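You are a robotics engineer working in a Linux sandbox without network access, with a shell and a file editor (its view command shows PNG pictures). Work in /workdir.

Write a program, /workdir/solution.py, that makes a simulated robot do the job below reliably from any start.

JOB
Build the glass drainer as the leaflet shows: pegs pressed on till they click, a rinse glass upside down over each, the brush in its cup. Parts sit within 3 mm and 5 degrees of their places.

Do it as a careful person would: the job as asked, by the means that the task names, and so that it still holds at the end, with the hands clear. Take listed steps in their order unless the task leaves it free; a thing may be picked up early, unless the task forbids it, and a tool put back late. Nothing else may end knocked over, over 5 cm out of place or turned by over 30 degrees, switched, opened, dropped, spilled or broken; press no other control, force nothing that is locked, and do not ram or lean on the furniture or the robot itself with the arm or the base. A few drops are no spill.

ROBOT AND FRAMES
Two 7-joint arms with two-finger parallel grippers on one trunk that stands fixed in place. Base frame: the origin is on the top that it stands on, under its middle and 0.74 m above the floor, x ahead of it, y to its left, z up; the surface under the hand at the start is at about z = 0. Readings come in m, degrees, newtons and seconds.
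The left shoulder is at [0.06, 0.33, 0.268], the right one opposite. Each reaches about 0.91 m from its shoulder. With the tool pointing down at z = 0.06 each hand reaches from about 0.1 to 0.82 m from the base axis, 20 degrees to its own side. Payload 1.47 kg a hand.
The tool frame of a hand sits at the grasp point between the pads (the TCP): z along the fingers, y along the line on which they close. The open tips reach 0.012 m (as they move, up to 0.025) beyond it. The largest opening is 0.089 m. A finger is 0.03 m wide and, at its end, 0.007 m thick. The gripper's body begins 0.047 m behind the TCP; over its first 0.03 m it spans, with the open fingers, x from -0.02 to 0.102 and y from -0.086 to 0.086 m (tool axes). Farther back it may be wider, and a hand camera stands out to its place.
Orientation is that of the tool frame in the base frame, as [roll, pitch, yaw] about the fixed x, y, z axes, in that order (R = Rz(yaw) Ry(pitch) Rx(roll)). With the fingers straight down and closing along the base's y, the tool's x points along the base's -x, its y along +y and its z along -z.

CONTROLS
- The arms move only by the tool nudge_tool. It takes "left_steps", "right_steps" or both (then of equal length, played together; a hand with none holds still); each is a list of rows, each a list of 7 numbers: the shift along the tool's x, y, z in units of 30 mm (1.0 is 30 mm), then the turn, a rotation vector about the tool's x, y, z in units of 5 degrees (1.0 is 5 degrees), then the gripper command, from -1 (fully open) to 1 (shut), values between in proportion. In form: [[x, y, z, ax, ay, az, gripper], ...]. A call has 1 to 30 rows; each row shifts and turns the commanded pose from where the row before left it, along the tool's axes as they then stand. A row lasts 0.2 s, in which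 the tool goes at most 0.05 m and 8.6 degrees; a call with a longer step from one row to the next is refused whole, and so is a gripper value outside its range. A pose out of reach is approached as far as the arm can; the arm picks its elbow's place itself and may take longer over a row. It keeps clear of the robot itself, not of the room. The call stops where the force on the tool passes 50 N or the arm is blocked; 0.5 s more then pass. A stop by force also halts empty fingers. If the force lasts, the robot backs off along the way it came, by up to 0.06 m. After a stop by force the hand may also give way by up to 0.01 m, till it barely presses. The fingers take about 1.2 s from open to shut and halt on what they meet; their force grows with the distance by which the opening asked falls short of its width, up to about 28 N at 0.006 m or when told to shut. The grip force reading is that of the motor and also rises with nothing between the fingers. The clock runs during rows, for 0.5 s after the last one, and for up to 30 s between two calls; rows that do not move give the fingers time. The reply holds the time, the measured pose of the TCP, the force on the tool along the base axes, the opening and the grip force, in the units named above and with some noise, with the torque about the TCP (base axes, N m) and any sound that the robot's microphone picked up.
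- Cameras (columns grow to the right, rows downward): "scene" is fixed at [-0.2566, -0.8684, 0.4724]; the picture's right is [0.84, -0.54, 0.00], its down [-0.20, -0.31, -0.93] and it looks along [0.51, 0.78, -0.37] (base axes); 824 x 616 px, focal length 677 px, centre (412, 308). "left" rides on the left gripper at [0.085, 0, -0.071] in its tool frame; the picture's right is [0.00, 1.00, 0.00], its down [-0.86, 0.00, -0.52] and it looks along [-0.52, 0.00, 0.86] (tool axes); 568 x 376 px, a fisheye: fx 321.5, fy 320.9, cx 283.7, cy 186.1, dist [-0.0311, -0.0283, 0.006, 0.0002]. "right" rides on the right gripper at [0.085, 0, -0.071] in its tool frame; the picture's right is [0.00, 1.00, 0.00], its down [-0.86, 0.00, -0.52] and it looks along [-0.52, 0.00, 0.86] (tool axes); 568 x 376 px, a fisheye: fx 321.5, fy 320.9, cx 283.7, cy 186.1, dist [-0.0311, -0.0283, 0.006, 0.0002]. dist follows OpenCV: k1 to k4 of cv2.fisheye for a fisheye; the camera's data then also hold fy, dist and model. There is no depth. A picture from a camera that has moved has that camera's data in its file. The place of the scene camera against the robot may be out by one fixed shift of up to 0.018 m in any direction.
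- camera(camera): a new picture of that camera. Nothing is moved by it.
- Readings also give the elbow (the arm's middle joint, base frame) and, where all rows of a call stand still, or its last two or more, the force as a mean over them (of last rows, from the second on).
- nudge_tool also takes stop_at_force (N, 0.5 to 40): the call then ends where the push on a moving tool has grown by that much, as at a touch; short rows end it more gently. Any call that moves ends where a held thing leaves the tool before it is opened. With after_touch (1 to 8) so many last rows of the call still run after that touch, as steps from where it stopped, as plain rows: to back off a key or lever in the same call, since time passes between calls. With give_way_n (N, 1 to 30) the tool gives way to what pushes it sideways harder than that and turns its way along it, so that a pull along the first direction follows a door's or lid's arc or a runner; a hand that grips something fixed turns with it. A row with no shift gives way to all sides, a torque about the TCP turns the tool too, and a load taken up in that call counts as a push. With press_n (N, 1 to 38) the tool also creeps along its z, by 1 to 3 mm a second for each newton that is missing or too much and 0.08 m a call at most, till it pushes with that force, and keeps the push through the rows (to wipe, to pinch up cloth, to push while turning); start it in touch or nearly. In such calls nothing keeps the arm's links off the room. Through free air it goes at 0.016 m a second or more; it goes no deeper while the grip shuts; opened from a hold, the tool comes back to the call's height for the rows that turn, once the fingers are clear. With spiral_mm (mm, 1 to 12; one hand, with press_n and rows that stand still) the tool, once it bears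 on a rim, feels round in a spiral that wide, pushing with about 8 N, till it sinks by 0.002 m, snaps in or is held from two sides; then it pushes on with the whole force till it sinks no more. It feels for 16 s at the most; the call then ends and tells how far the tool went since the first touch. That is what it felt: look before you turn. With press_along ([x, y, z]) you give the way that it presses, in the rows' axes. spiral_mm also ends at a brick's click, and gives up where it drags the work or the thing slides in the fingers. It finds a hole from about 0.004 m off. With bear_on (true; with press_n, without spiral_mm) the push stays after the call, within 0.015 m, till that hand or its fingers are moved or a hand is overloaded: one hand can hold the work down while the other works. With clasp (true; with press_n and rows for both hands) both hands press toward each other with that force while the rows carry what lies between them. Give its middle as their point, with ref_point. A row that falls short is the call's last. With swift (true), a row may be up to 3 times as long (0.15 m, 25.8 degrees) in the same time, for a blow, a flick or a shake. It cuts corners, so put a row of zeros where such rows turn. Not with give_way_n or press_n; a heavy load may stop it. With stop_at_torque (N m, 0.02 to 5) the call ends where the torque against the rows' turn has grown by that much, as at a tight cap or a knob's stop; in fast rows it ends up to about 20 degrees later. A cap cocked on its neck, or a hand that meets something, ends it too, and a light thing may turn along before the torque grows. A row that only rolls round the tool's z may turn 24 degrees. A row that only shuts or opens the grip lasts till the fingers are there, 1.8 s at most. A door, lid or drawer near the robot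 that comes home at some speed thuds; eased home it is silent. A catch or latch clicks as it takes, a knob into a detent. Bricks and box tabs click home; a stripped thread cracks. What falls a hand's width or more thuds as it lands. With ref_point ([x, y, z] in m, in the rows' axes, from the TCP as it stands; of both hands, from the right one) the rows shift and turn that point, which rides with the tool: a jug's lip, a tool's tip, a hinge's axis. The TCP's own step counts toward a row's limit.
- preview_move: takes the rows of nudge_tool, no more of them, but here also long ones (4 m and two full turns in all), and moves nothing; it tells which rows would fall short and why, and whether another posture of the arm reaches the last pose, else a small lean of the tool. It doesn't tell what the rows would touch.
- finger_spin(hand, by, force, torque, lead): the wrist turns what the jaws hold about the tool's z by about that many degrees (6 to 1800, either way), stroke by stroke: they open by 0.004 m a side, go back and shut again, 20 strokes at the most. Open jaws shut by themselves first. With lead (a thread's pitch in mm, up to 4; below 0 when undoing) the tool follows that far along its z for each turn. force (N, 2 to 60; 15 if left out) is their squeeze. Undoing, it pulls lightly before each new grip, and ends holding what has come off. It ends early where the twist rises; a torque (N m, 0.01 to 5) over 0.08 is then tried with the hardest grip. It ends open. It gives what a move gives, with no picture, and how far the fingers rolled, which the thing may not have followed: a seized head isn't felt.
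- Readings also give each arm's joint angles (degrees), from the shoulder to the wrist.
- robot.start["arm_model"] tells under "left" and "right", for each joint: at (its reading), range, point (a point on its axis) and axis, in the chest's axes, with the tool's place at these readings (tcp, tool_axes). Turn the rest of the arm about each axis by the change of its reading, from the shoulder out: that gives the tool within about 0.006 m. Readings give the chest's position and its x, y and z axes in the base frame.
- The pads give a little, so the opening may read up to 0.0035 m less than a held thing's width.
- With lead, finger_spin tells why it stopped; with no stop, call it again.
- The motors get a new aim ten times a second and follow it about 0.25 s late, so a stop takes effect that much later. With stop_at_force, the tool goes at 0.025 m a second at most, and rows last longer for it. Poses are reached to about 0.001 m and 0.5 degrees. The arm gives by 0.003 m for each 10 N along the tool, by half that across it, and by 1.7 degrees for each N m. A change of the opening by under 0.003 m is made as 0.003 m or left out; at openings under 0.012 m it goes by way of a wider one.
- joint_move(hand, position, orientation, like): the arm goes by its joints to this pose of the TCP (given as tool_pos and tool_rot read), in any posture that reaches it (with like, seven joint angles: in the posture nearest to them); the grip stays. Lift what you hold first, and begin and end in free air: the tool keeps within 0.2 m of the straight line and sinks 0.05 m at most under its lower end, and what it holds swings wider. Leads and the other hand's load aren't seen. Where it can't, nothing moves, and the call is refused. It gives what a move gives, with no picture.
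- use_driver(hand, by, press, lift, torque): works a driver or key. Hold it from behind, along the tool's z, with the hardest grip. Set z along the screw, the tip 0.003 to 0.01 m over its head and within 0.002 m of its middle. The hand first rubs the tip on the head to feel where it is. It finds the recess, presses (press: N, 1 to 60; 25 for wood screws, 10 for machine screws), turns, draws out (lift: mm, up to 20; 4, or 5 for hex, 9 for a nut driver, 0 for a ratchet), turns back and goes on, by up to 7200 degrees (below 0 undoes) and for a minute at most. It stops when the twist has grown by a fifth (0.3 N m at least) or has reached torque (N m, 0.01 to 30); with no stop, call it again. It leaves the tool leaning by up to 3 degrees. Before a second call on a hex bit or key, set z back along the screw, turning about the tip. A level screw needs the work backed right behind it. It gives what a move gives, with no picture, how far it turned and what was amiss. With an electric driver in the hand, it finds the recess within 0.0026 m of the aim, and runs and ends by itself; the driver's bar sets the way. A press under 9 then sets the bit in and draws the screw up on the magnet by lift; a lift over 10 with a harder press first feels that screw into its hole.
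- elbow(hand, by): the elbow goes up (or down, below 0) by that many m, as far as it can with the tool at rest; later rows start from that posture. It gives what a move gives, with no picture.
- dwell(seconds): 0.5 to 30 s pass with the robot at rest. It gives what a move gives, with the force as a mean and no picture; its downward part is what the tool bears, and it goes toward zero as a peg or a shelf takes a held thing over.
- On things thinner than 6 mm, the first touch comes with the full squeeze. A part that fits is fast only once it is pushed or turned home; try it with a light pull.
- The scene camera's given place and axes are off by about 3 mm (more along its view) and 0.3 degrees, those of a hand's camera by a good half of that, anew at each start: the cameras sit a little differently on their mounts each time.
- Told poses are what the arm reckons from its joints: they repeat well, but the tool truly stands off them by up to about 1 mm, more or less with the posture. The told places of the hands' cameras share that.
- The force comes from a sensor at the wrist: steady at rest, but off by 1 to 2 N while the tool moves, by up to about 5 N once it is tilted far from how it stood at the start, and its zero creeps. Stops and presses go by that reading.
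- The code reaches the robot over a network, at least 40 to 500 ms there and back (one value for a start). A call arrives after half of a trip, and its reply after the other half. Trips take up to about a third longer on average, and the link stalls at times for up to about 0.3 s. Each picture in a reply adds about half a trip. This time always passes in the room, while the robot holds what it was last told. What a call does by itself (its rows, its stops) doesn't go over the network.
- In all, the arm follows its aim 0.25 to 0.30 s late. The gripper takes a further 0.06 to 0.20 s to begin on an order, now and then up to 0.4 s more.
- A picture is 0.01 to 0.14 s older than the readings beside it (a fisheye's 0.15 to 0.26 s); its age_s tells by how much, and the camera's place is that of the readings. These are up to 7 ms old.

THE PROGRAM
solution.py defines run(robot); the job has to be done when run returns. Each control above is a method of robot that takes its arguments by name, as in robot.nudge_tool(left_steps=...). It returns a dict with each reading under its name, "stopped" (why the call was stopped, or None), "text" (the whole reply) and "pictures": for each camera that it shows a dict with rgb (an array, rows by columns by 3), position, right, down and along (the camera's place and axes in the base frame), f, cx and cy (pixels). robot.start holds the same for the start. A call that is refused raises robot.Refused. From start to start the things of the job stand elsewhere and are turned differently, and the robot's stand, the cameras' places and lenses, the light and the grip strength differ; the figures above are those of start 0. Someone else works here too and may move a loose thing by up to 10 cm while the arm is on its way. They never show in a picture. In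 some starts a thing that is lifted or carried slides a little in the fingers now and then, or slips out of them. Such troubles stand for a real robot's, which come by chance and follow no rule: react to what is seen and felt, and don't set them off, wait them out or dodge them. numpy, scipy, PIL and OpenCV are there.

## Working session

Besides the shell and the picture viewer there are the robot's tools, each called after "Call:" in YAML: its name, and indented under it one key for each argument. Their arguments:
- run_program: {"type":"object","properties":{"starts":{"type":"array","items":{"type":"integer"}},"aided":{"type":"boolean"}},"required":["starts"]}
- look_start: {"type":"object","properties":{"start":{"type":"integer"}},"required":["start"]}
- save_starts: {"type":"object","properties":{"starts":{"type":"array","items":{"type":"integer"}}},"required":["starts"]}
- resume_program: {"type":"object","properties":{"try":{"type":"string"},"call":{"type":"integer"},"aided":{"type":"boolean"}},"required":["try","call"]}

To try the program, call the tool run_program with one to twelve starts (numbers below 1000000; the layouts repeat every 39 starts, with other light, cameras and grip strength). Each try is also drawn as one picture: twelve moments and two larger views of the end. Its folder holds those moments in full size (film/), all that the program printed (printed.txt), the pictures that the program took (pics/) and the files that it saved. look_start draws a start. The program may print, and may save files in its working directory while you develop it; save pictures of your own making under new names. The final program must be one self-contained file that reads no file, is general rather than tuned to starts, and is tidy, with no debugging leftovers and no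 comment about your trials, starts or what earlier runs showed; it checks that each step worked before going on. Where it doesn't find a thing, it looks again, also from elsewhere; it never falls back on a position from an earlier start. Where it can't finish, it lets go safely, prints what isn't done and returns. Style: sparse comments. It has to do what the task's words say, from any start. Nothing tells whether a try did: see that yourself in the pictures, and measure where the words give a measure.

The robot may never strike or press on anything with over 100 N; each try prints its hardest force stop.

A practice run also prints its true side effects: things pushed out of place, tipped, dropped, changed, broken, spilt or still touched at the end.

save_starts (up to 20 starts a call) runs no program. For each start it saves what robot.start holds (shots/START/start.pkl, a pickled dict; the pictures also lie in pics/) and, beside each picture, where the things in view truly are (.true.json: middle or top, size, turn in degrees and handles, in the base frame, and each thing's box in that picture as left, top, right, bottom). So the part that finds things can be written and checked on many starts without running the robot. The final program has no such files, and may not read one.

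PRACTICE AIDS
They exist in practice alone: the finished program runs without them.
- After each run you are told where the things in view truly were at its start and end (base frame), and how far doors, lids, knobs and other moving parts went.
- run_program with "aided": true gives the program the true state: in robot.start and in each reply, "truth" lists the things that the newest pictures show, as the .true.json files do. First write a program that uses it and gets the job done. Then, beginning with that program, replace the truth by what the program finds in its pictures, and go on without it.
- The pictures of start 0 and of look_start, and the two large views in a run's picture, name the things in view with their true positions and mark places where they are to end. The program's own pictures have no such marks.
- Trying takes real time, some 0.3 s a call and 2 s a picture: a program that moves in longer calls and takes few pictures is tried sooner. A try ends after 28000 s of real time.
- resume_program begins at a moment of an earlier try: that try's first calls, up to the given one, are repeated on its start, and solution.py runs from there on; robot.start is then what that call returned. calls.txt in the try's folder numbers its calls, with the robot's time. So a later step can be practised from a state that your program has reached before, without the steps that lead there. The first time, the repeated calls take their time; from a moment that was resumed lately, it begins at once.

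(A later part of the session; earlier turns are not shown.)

View /workdir/view/lay0.png

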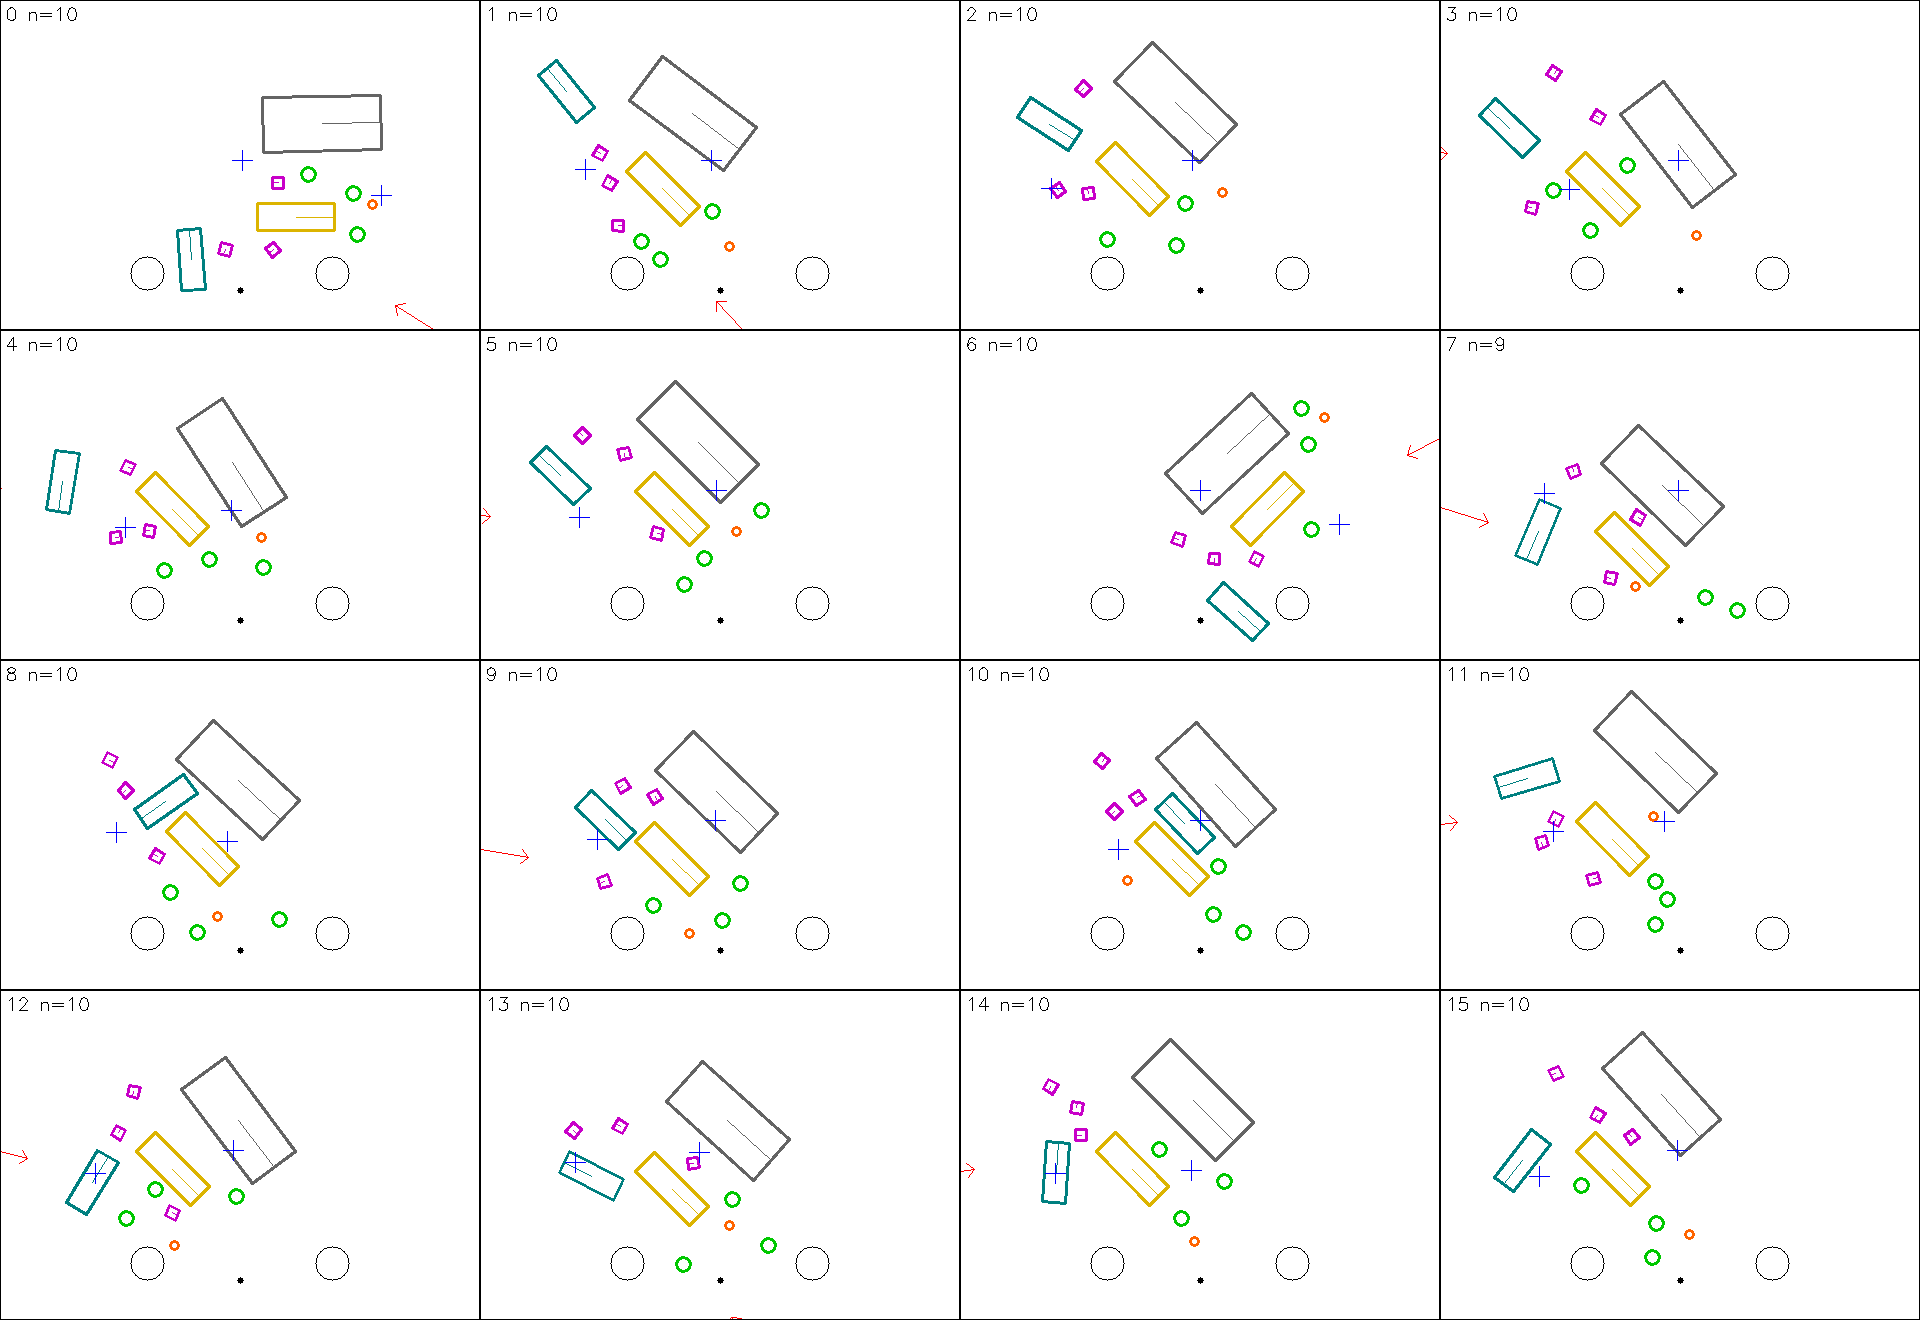

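View /workdir/view/lay1.png

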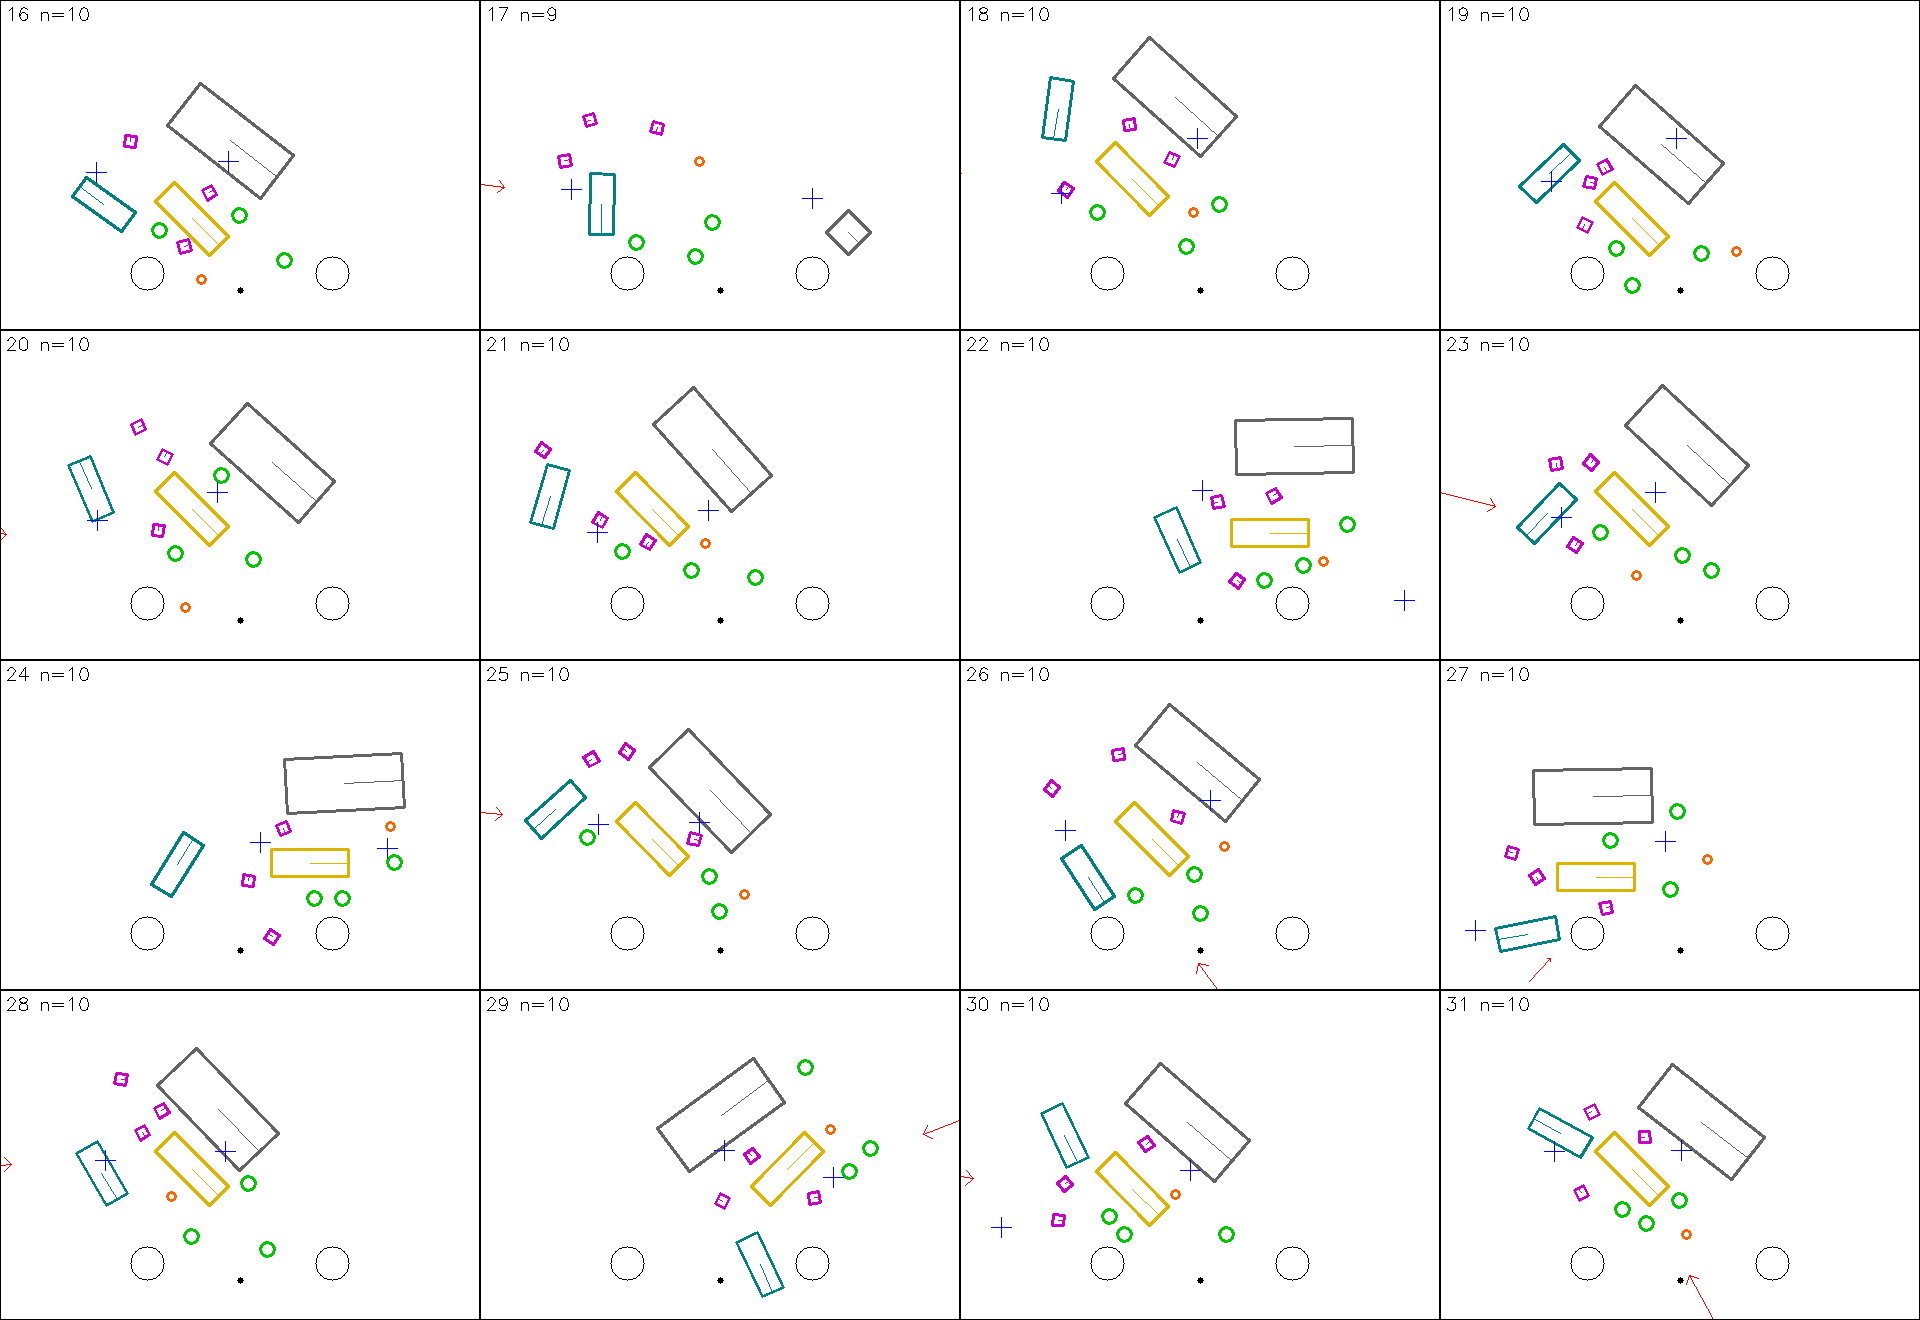

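View /workdir/view/lay2.png

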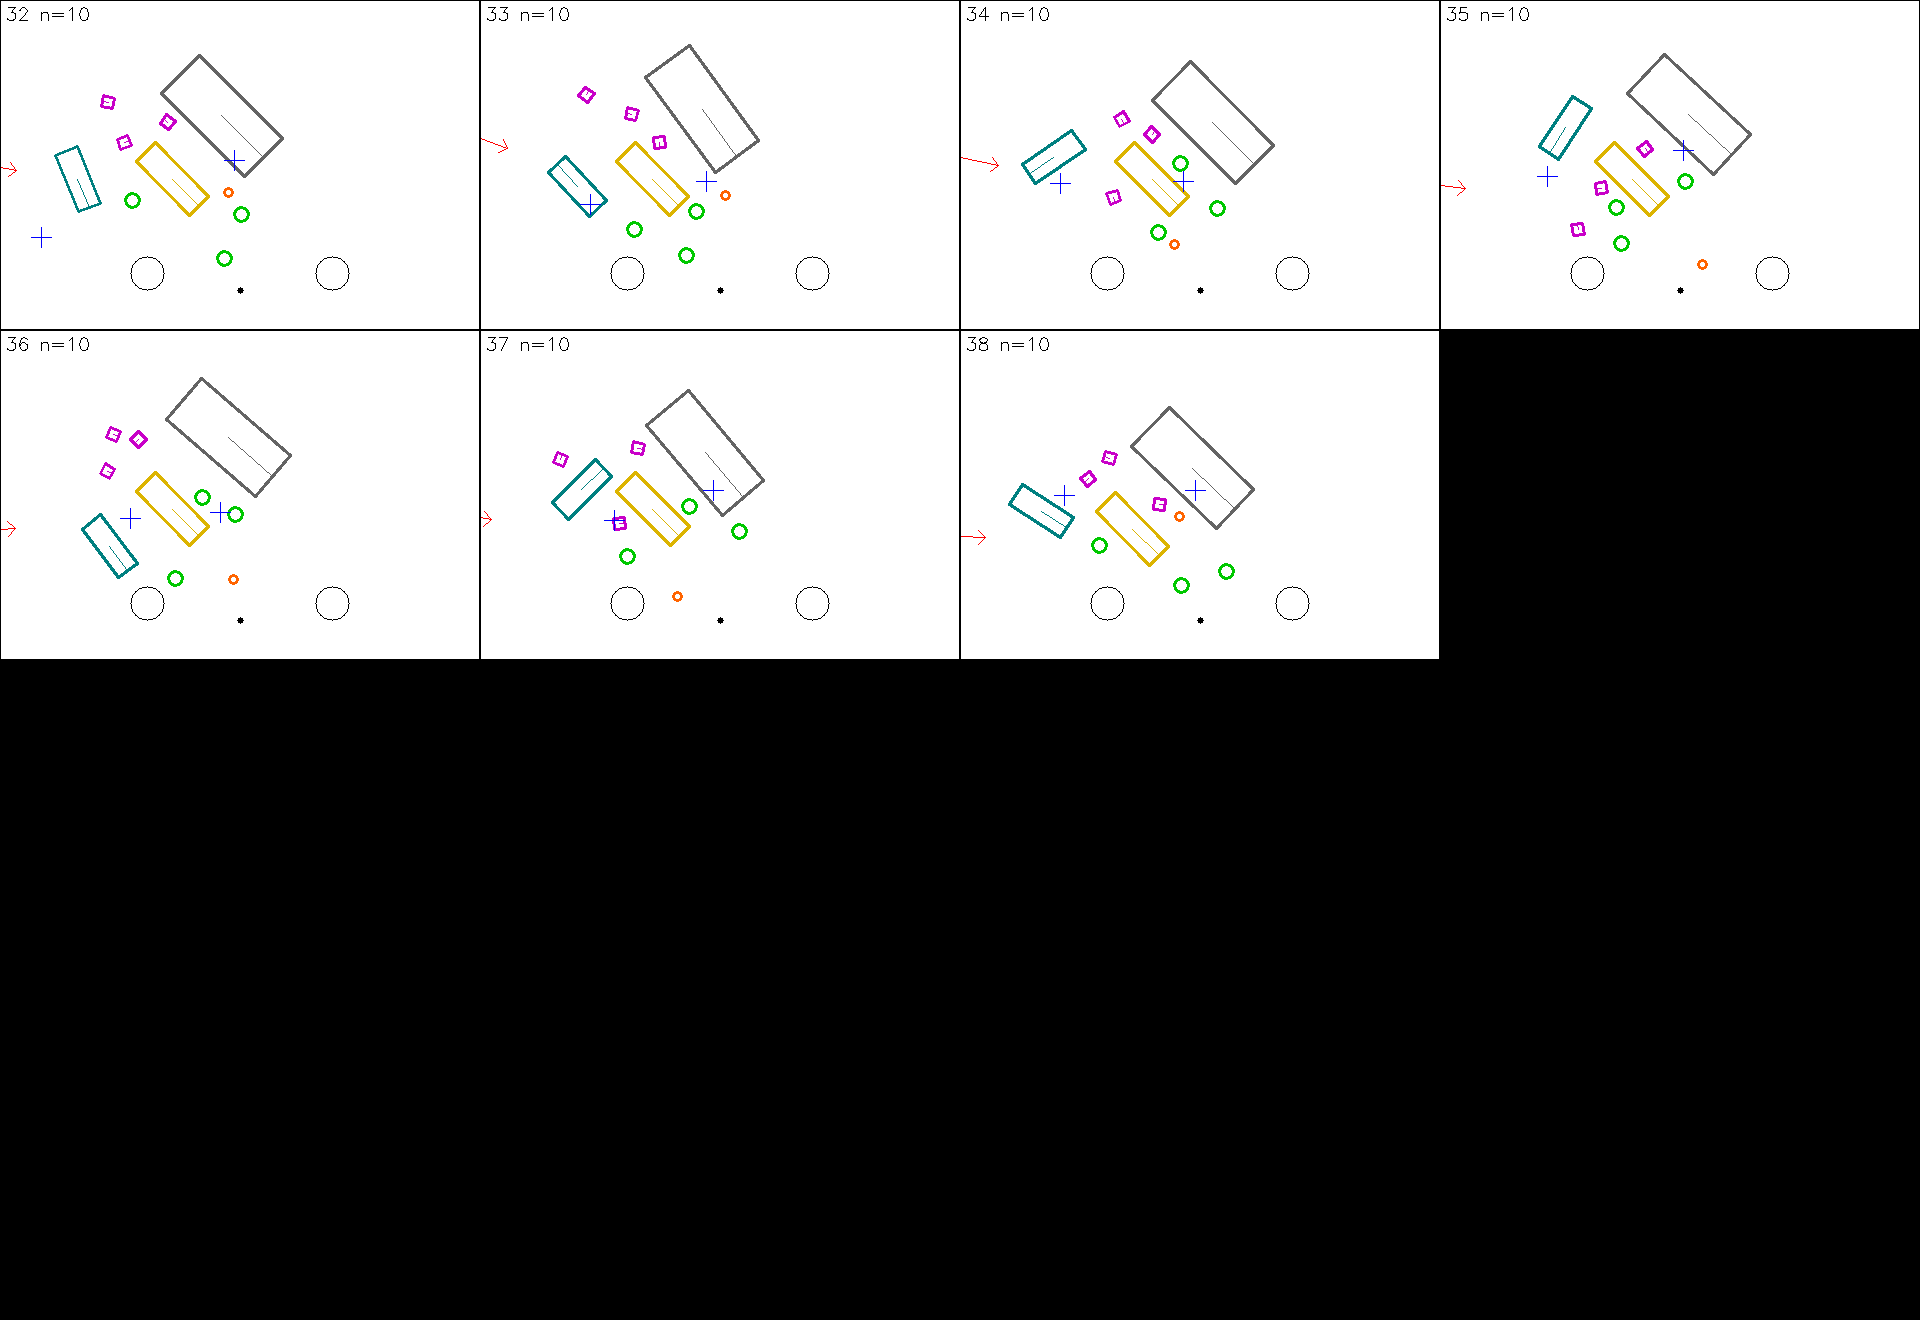

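```bash
cd /workdir; cat > dev/sheet.py <<'E'
import pickle, numpy as np, cv2
for k in range(3):
    tiles=[]
    for s in range(k*16,min(39,k*16+16)):
        st=pickle.load(open(f'shots/{s}/start.pkl','rb'))
        im=cv2.resize(st['pictures']['scene']['rgb'][...,::-1],(494,370),interpolation=cv2.INTER_AREA)
        cv2.putText(im,str(s),(5,25),0,.8,(0,255,255),2); tiles.append(im)
    while len(tiles)%4: tiles.append(tiles[0]*0)
    cv2.imwrite(f'view/sc{k}.jpg',np.vstack([np.hstack(tiles[r*4:r*4+4]) for r in range(len(tiles)//4)]),[1,90])
E
python3 dev/sheet.py
```

```text
(no output)
```

View /workdir/view/sc0.jpg

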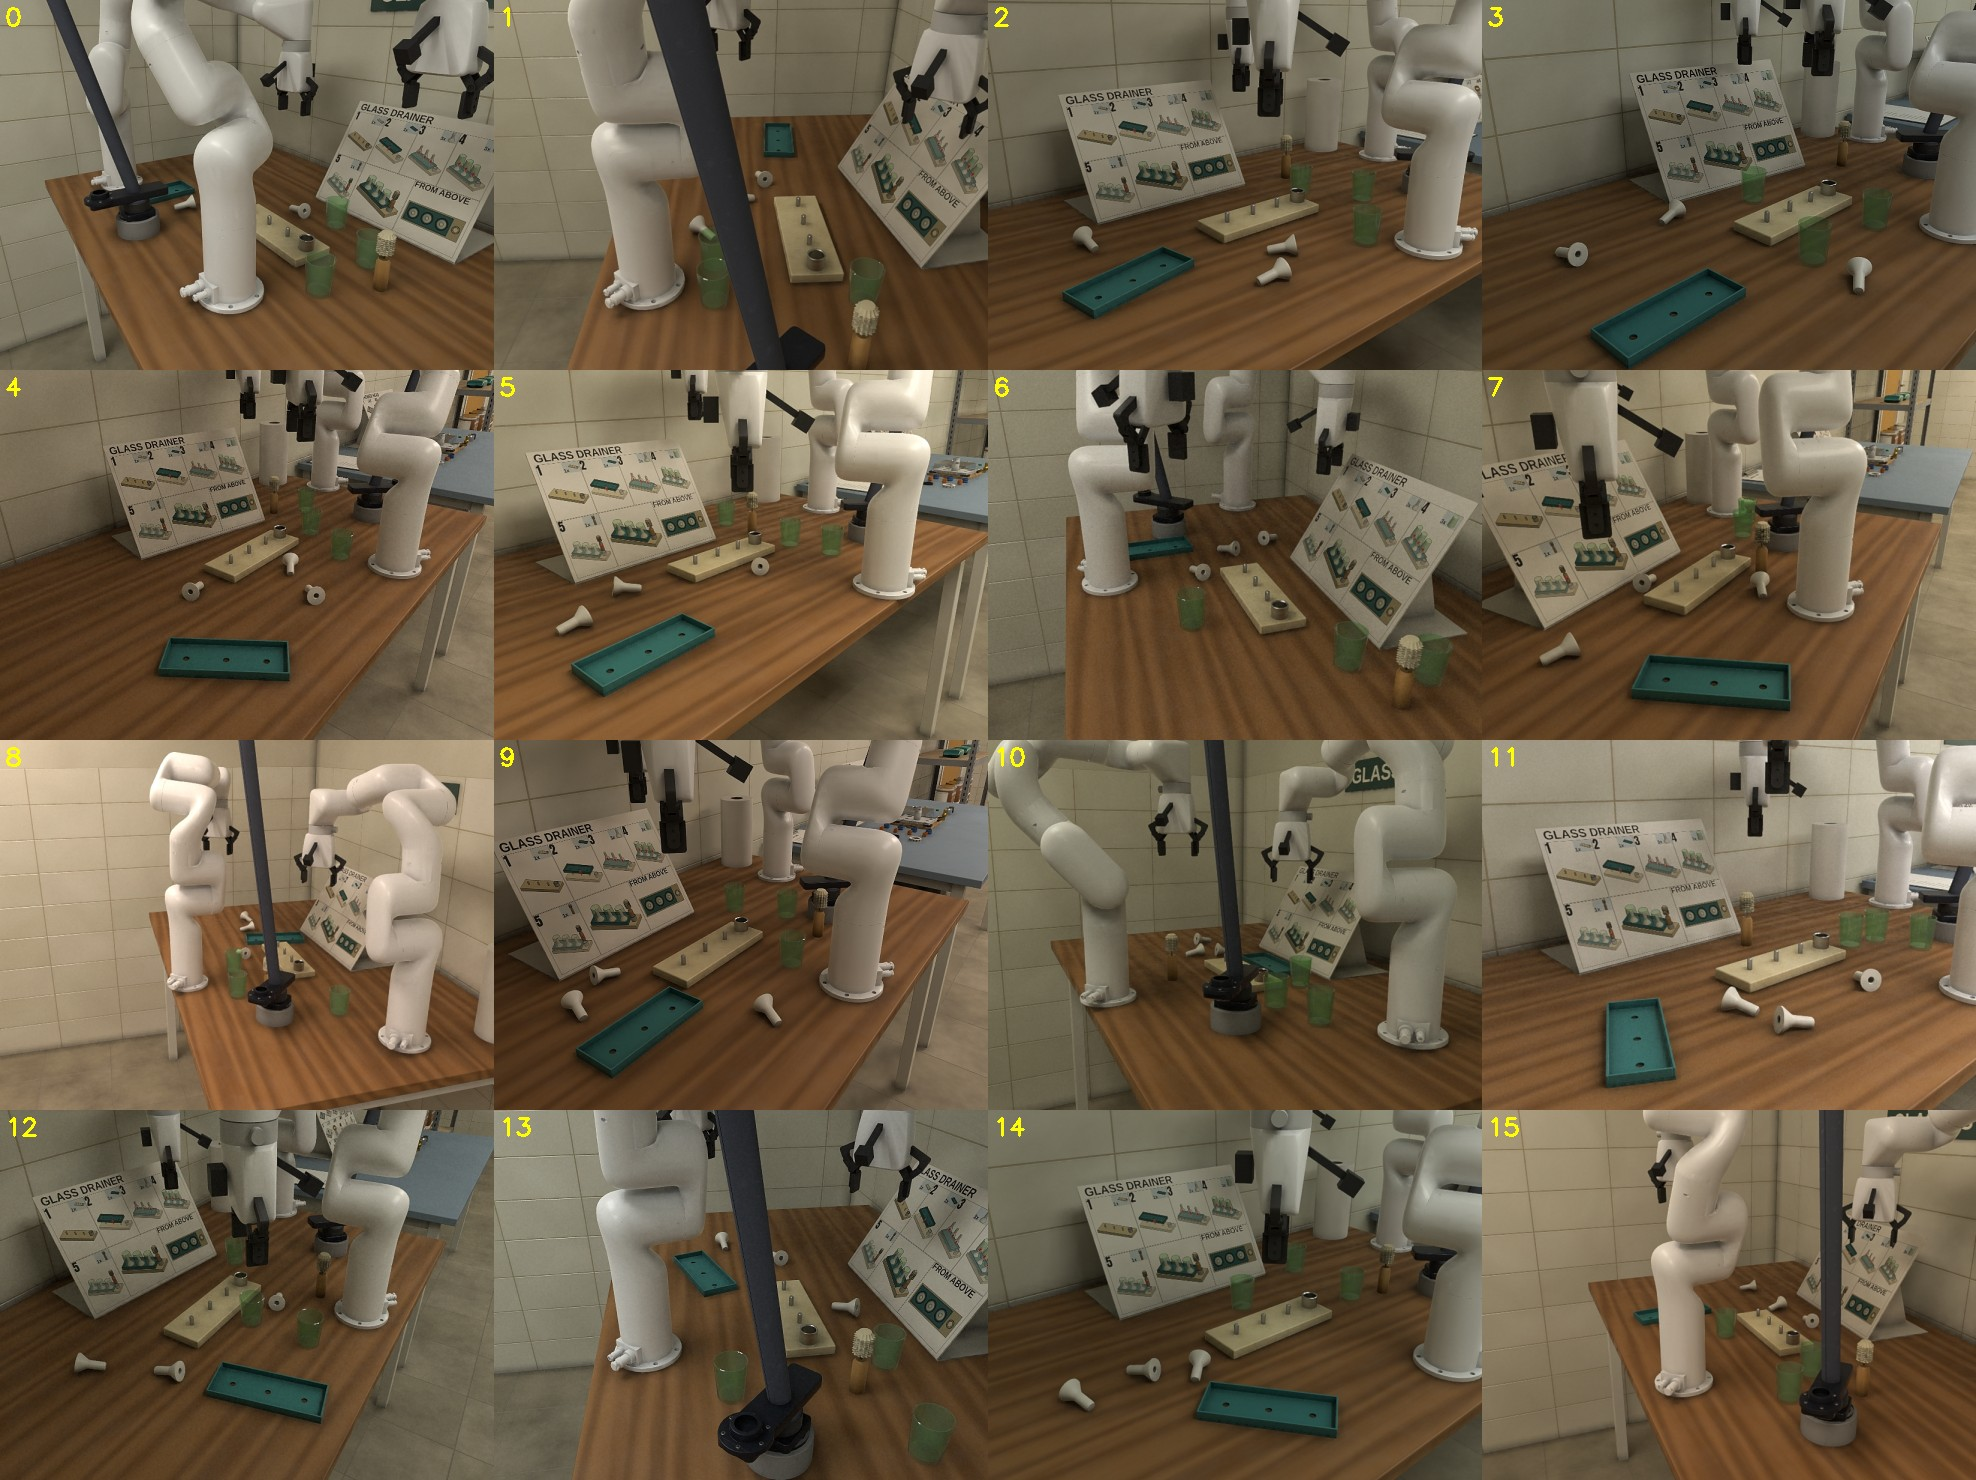

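View /workdir/view/sc1.jpg

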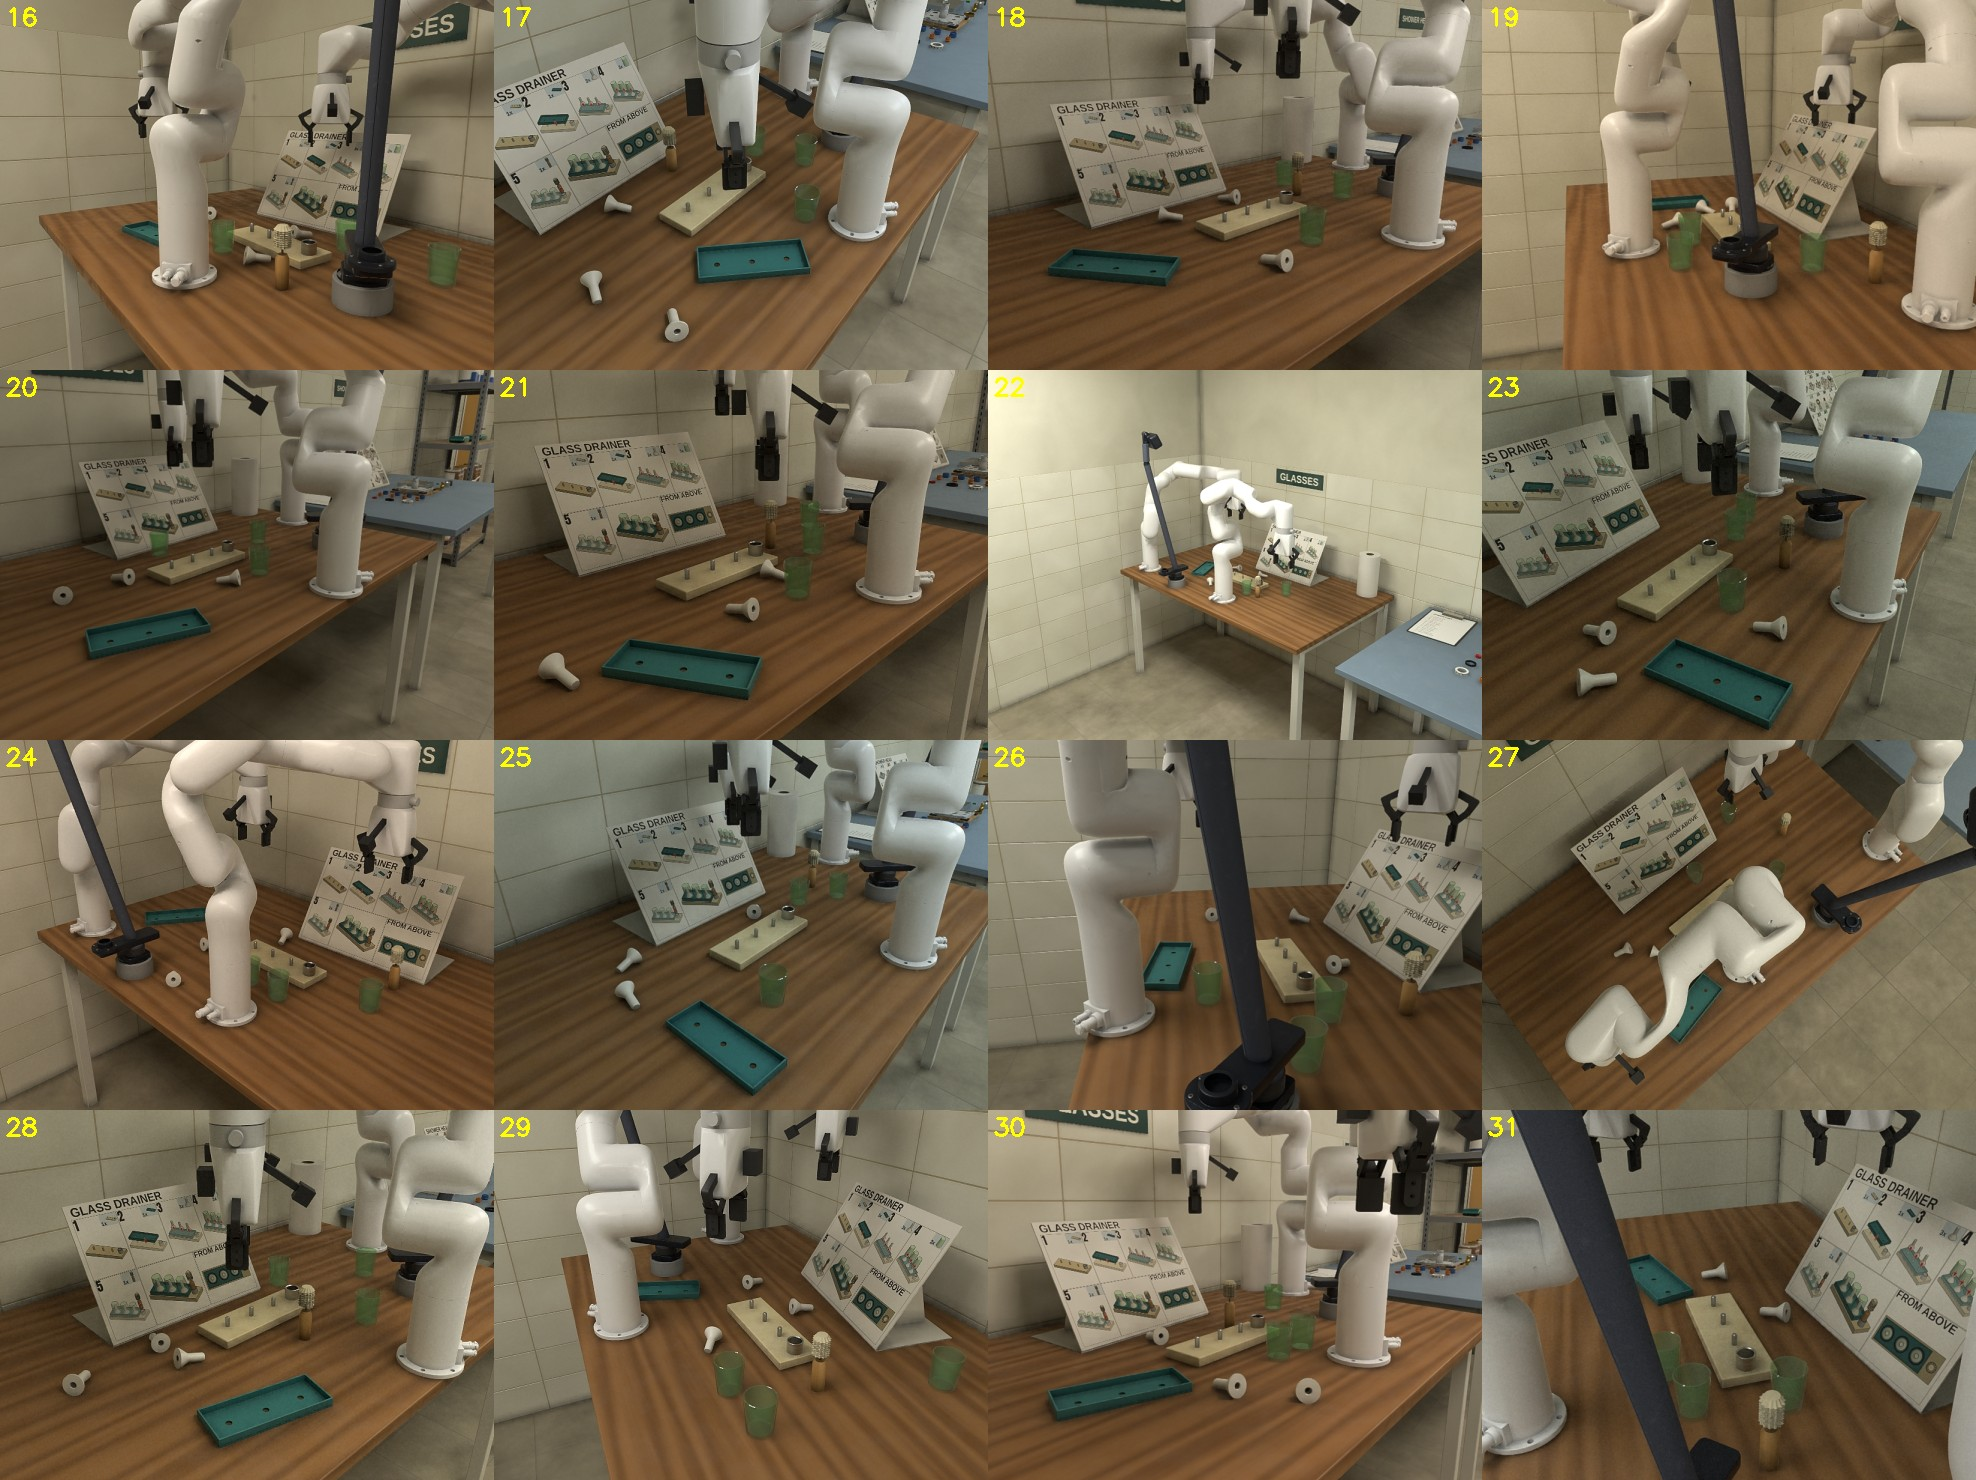

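```bash
cd /workdir; cat > dev/mini.py <<'E'
import numpy as np, time, pickle
from scipy.spatial.transform import Rotation as Rot
def rpy(r): return Rot.from_euler('xyz',r,degrees=True).as_matrix()
class M:
    def __init__(s,robot):
        s.r=robot; s.last=robot.start; s.g={'left':-1,'right':-1}; s.log=[]
    def pose(s,h): return np.array(s.last[h+'_tool_pos']),rpy(s.last[h+'_tool_rot'])
    def rows(s,p0,R0,p,R,g,step=.04,ang=7):
        rv=Rot.from_matrix(R0.T@R).as_rotvec()
        n=int(max(1,np.ceil(np.linalg.norm(p-p0)/step),np.ceil(np.degrees(np.linalg.norm(rv))/ang)))
        out=[]
        for i in range(n):
            Ri=R0@Rot.from_rotvec(rv*i/n).as_matrix()
            out.append([*(Ri.T@(p-p0)/n/.03),*(np.degrees(rv)/n/5),g])
        return [[float(x) for x in r] for r in out]
    def go(s,h,p,R=None,g=None,step=.04,ang=7,**kw):
        p0,R0=s.pose(h); R=R0 if R is None else R
        if g is not None: s.g[h]=g
        rows=s.rows(p0,R0,np.array(p,float),R,s.g[h],step,ang)
        for i in range(0,len(rows),30):
            t=time.time()
            s.last=s.r.nudge_tool(**{h+'_steps':rows[i:i+30]},**kw)
            p1,R1=s.pose(h)
            print('go',h,len(rows),'t',s.last['time'],'err',np.round((p1-p)*1000,1),round(np.degrees(Rot.from_matrix(R1.T@R).magnitude()),2),s.last['stopped'],list(s.last['pictures']),s.last[h+'_joint angles'],s.last[h+'_wrist_force'],'wall %.1f'%(time.time()-t))
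        return s.last
    def grip(s,h,g):
        s.g[h]=g
        s.last=s.r.nudge_tool(**{h+'_steps':[[0,0,0,0,0,0,g]]})
        print('grip',h,g,s.last[h+'_gripper_width'],s.last[h+'_grasp_force'],s.last['time'])
    def pic(s,c,tag=''):
        t=time.time(); r=s.r.camera(camera=c); s.log.append((tag,c,r)); print('pic',c,tag,'wall %.1f'%(time.time()-t)); return r
    def save(s): pickle.dump(s.log,open('log.pkl','wb'))
def down(yaw,tilt=0):
    # tool x points along the heading yaw; tilt leans the fingers toward -x
    a=np.radians(yaw); x=np.array([np.cos(a),np.sin(a),0]); z=np.array([0,0,-1.]); R=np.c_[x,np.cross(z,x),z]
    return R@Rot.from_rotvec([0,np.radians(tilt),0]).as_matrix()
CAM=np.array([.085,0,-.071]); AL=np.array([-.52,0,.854])
def lookat(t,d,yaw,tilt):
    R=down(yaw,tilt); return np.array(t)-d*(R@AL)-R@CAM,R
E
cat dev/mini.py > solution.py; cat >> solution.py <<'E'
def run(robot):
    m=M(robot)
    T=robot.start['truth']; print(T)
    print([a for a in dir(robot)])
    r=m.go('right',[.35,-.35,.35]); print(r['text']); print(r.keys())
    r=m.pic('scene'); print(r['text']); print(r.keys())
    things=T['things'] if isinstance(T,dict) else T
    get=lambda n:[t for t in things if t['name']==n]
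    L=get('glass drainer leaflet')[0]; B=get('drainer base')[0]
    a=np.radians(L['yaw']); ex=np.array([np.cos(a),np.sin(a),0]); ey=np.array([-np.sin(a),np.cos(a),0])
    c=np.array(L['centre'])-ey*.02
    for k in(-.12,0,.12):
        p,R=lookat(c+ex*k,.26,L['yaw']-90,-20)
        m.go('left',p,R); m.pic('left','leaflet')
    b=np.array(B['centre']);
    for d,yaw,tilt in[(.3,135,31),(.2,135,31),(.2,135,0),(.2,180,0),(.2,225,0)]:
        p,R=lookat(b,d,yaw,tilt); m.go('left',p,R); m.pic('left','base')
    pr=robot.preview_move(left_steps=[[0,0,20,0,0,0,-1],[20,0,0,0,0,0,-1]]); print(pr)
    m.pic('scene')
    m.save()
E
```

```text
(no output)
```

Call:
run_program:
  starts: [2]
  aided: true

```text
start 2: the program ran to its end; ended at 21 s after 20 calls; force stops 0; side effects: none; picture: runs/004_start2/film.png
truly, at the start (base frame, m): drip pan middle [0.592, 0.537, 0.009], turned -123.0 degrees; rinse glass middle [0.18, 0.33, 0.036], turned 147.0 degrees; rinse glass middle [0.309, 0.052, 0.036], turned -145.0 degrees; rinse glass middle [0.159, 0.085, 0.036], turned -67.0 degrees; glass brush middle [0.35, -0.081, 0.06], turned -130.0 degrees; drying peg middle [0.719, 0.416, 0.014], turned 138.0 degrees; drying peg middle [0.357, 0.506, 0.014], turned 36.0 degrees; drying peg middle [0.344, 0.398, 0.014], turned 7.0 degrees; glass drainer leaflet middle [0.669, 0.086, 0.133], turned -134.0 degrees; drainer base middle [0.396, 0.241, 0.024], turned -135.0 degrees
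truly, at the end (base frame, m): drip pan middle [0.592, 0.537, 0.009], turned -123.0 degrees; rinse glass middle [0.18, 0.33, 0.036], turned 147.0 degrees; rinse glass middle [0.309, 0.052, 0.036], turned -145.0 degrees; rinse glass middle [0.159, 0.085, 0.036], turned -67.0 degrees; glass brush middle [0.35, -0.081, 0.06], turned -130.0 degrees; drying peg middle [0.719, 0.416, 0.014], turned 138.0 degrees; drying peg middle [0.357, 0.506, 0.014], turned 36.0 degrees; drying peg middle [0.344, 0.398, 0.014], turned 7.0 degrees; drainer base middle [0.396, 0.241, 0.024], turned -135.0 degrees; kitchen roll middle [0.241, -0.424, 0.115], turned -135.0 degrees; glass drainer leaflet middle [0.669, 0.086, 0.133], turned -134.0 degrees
17.3, -20.3, 80.4, 172.4] [0.6, -0.2, -0.4] wall 1.2
pic left base wall 1.7
go left 5 t 16.2 err [0.4 0.1 0.2] 0.14 None [] [-19.3, -20.7, 33.3, 153.1, 15.7, 45.4, 136.1] [-0.1, 0.1, -0.1] wall 2.0
pic left base wall 1.4
go left 7 t 18.6 err [-0.2 -0.3 -0.2] 0.0 None [] [-32.1, -26.3, 48.8, 152.9, 26.5, 48.4, 175.3] [0.1, -0.2, 0.1] wall 1.7
pic left base wall 1.3
go left 7 t 20.3 err [-2.   5.1 -0.4] 17.7 None [] [-63.6, -67.7, 72.6, 147.1, 63.6, 80.2, 175.5] [0.1, 0.3, -0.2] wall 2.5
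pic left base wall 1.7
{'stopped': None, 'text': "left hand would fall short: row 2 (row 2: the arm would meet the robot's body; short by 0.347 m and 0.0 degrees; another posture of the arm reaches the last pose)", 'left hand would fall short': "row 2 (row 2: the arm would meet the robot's body; short by 0.347 m and 0.0 degrees; another posture of the arm reaches the last pose)", 'truth': [{'name': 'drip pan', 'centre': [0.592, 0.537, 0.009], 'size': [0.216, 0.084, 0.017], 'yaw': -123.0, 'tilt': 0, 'foot_top_z': [0.0, 0.017]}, {'name': 'rinse glass', 'centre': [0.18, 0.33, 0.036], 'size': [0.057, 0.056, 0.072], 'yaw': 147.0, 'tilt': 0, 'foot_top_z': [0.0, 0.072]}, {'name': 'rinse glass', 'centre': [0.309, 0.052, 0.036], 'size': [0.057, 0.056, 0.072], 'yaw': -145.0, 'tilt': 0, 'foot_top_z': [0.0, 0.072]}, {'name': 'rinse glass', 'centre': [0.159, 0.085, 0.036], 'size': [0.057, 0.056, 0.072], 'yaw': -67.0, 'tilt': 0, 'foot_top_z': [0.0, 0.072]}, {'name': 'glass brush', 'centre': [0.35, -0.081, 0.06], 'size': [0.032, 0.032, 0.12], 'yaw': -130.0, 'tilt': 0, 'foot_top_z': [0.0, 0.12]}, {'name': 'drying peg', 'centre': [0.719, 0.416, 0.014], 'size': [0.039, 0.039, 0.056], 'yaw': 138.0, 'tilt': 102, 'foot_top_z': [-0.011, 0.038]}, {'name': 'drying peg', 'centre': [0.357, 0.506, 0.014], 'size': [0.039, 0.039, 0.056], 'yaw': 36.0, 'tilt': 102, 'foot_top_z': [-0.011, 0.038]}, {'name': 'drying peg', 'centre': [0.344, 0.398, 0.014], 'size': [0.039, 0.039, 0.056], 'yaw': 7.0, 'tilt': 102, 'foot_top_z': [-0.011, 0.038]}, {'name': 'drainer base', 'centre': [0.396, 0.241, 0.024], 'size': [0.272, 0.096, 0.048], 'yaw': -135.0, 'tilt': 0, 'foot_top_z': [0.0, 0.048]}, {'name': 'kitchen roll', 'centre': [0.241, -0.424, 0.115], 'size': [0.112, 0.112, 0.23], 'yaw': -135.0, 'tilt': 0, 'foot_top_z':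 [0.0, 0.23]}, {'name': 'glass drainer leaflet', 'centre': [0.669, 0.086, 0.133], 'size': [0.42, 0.193, 0.265], 'yaw': -134.0, 'tilt': 0, 'foot_top_z': [0.0, 0.265]}], 'pictures': {}}
pic scene  wall 0.9
```

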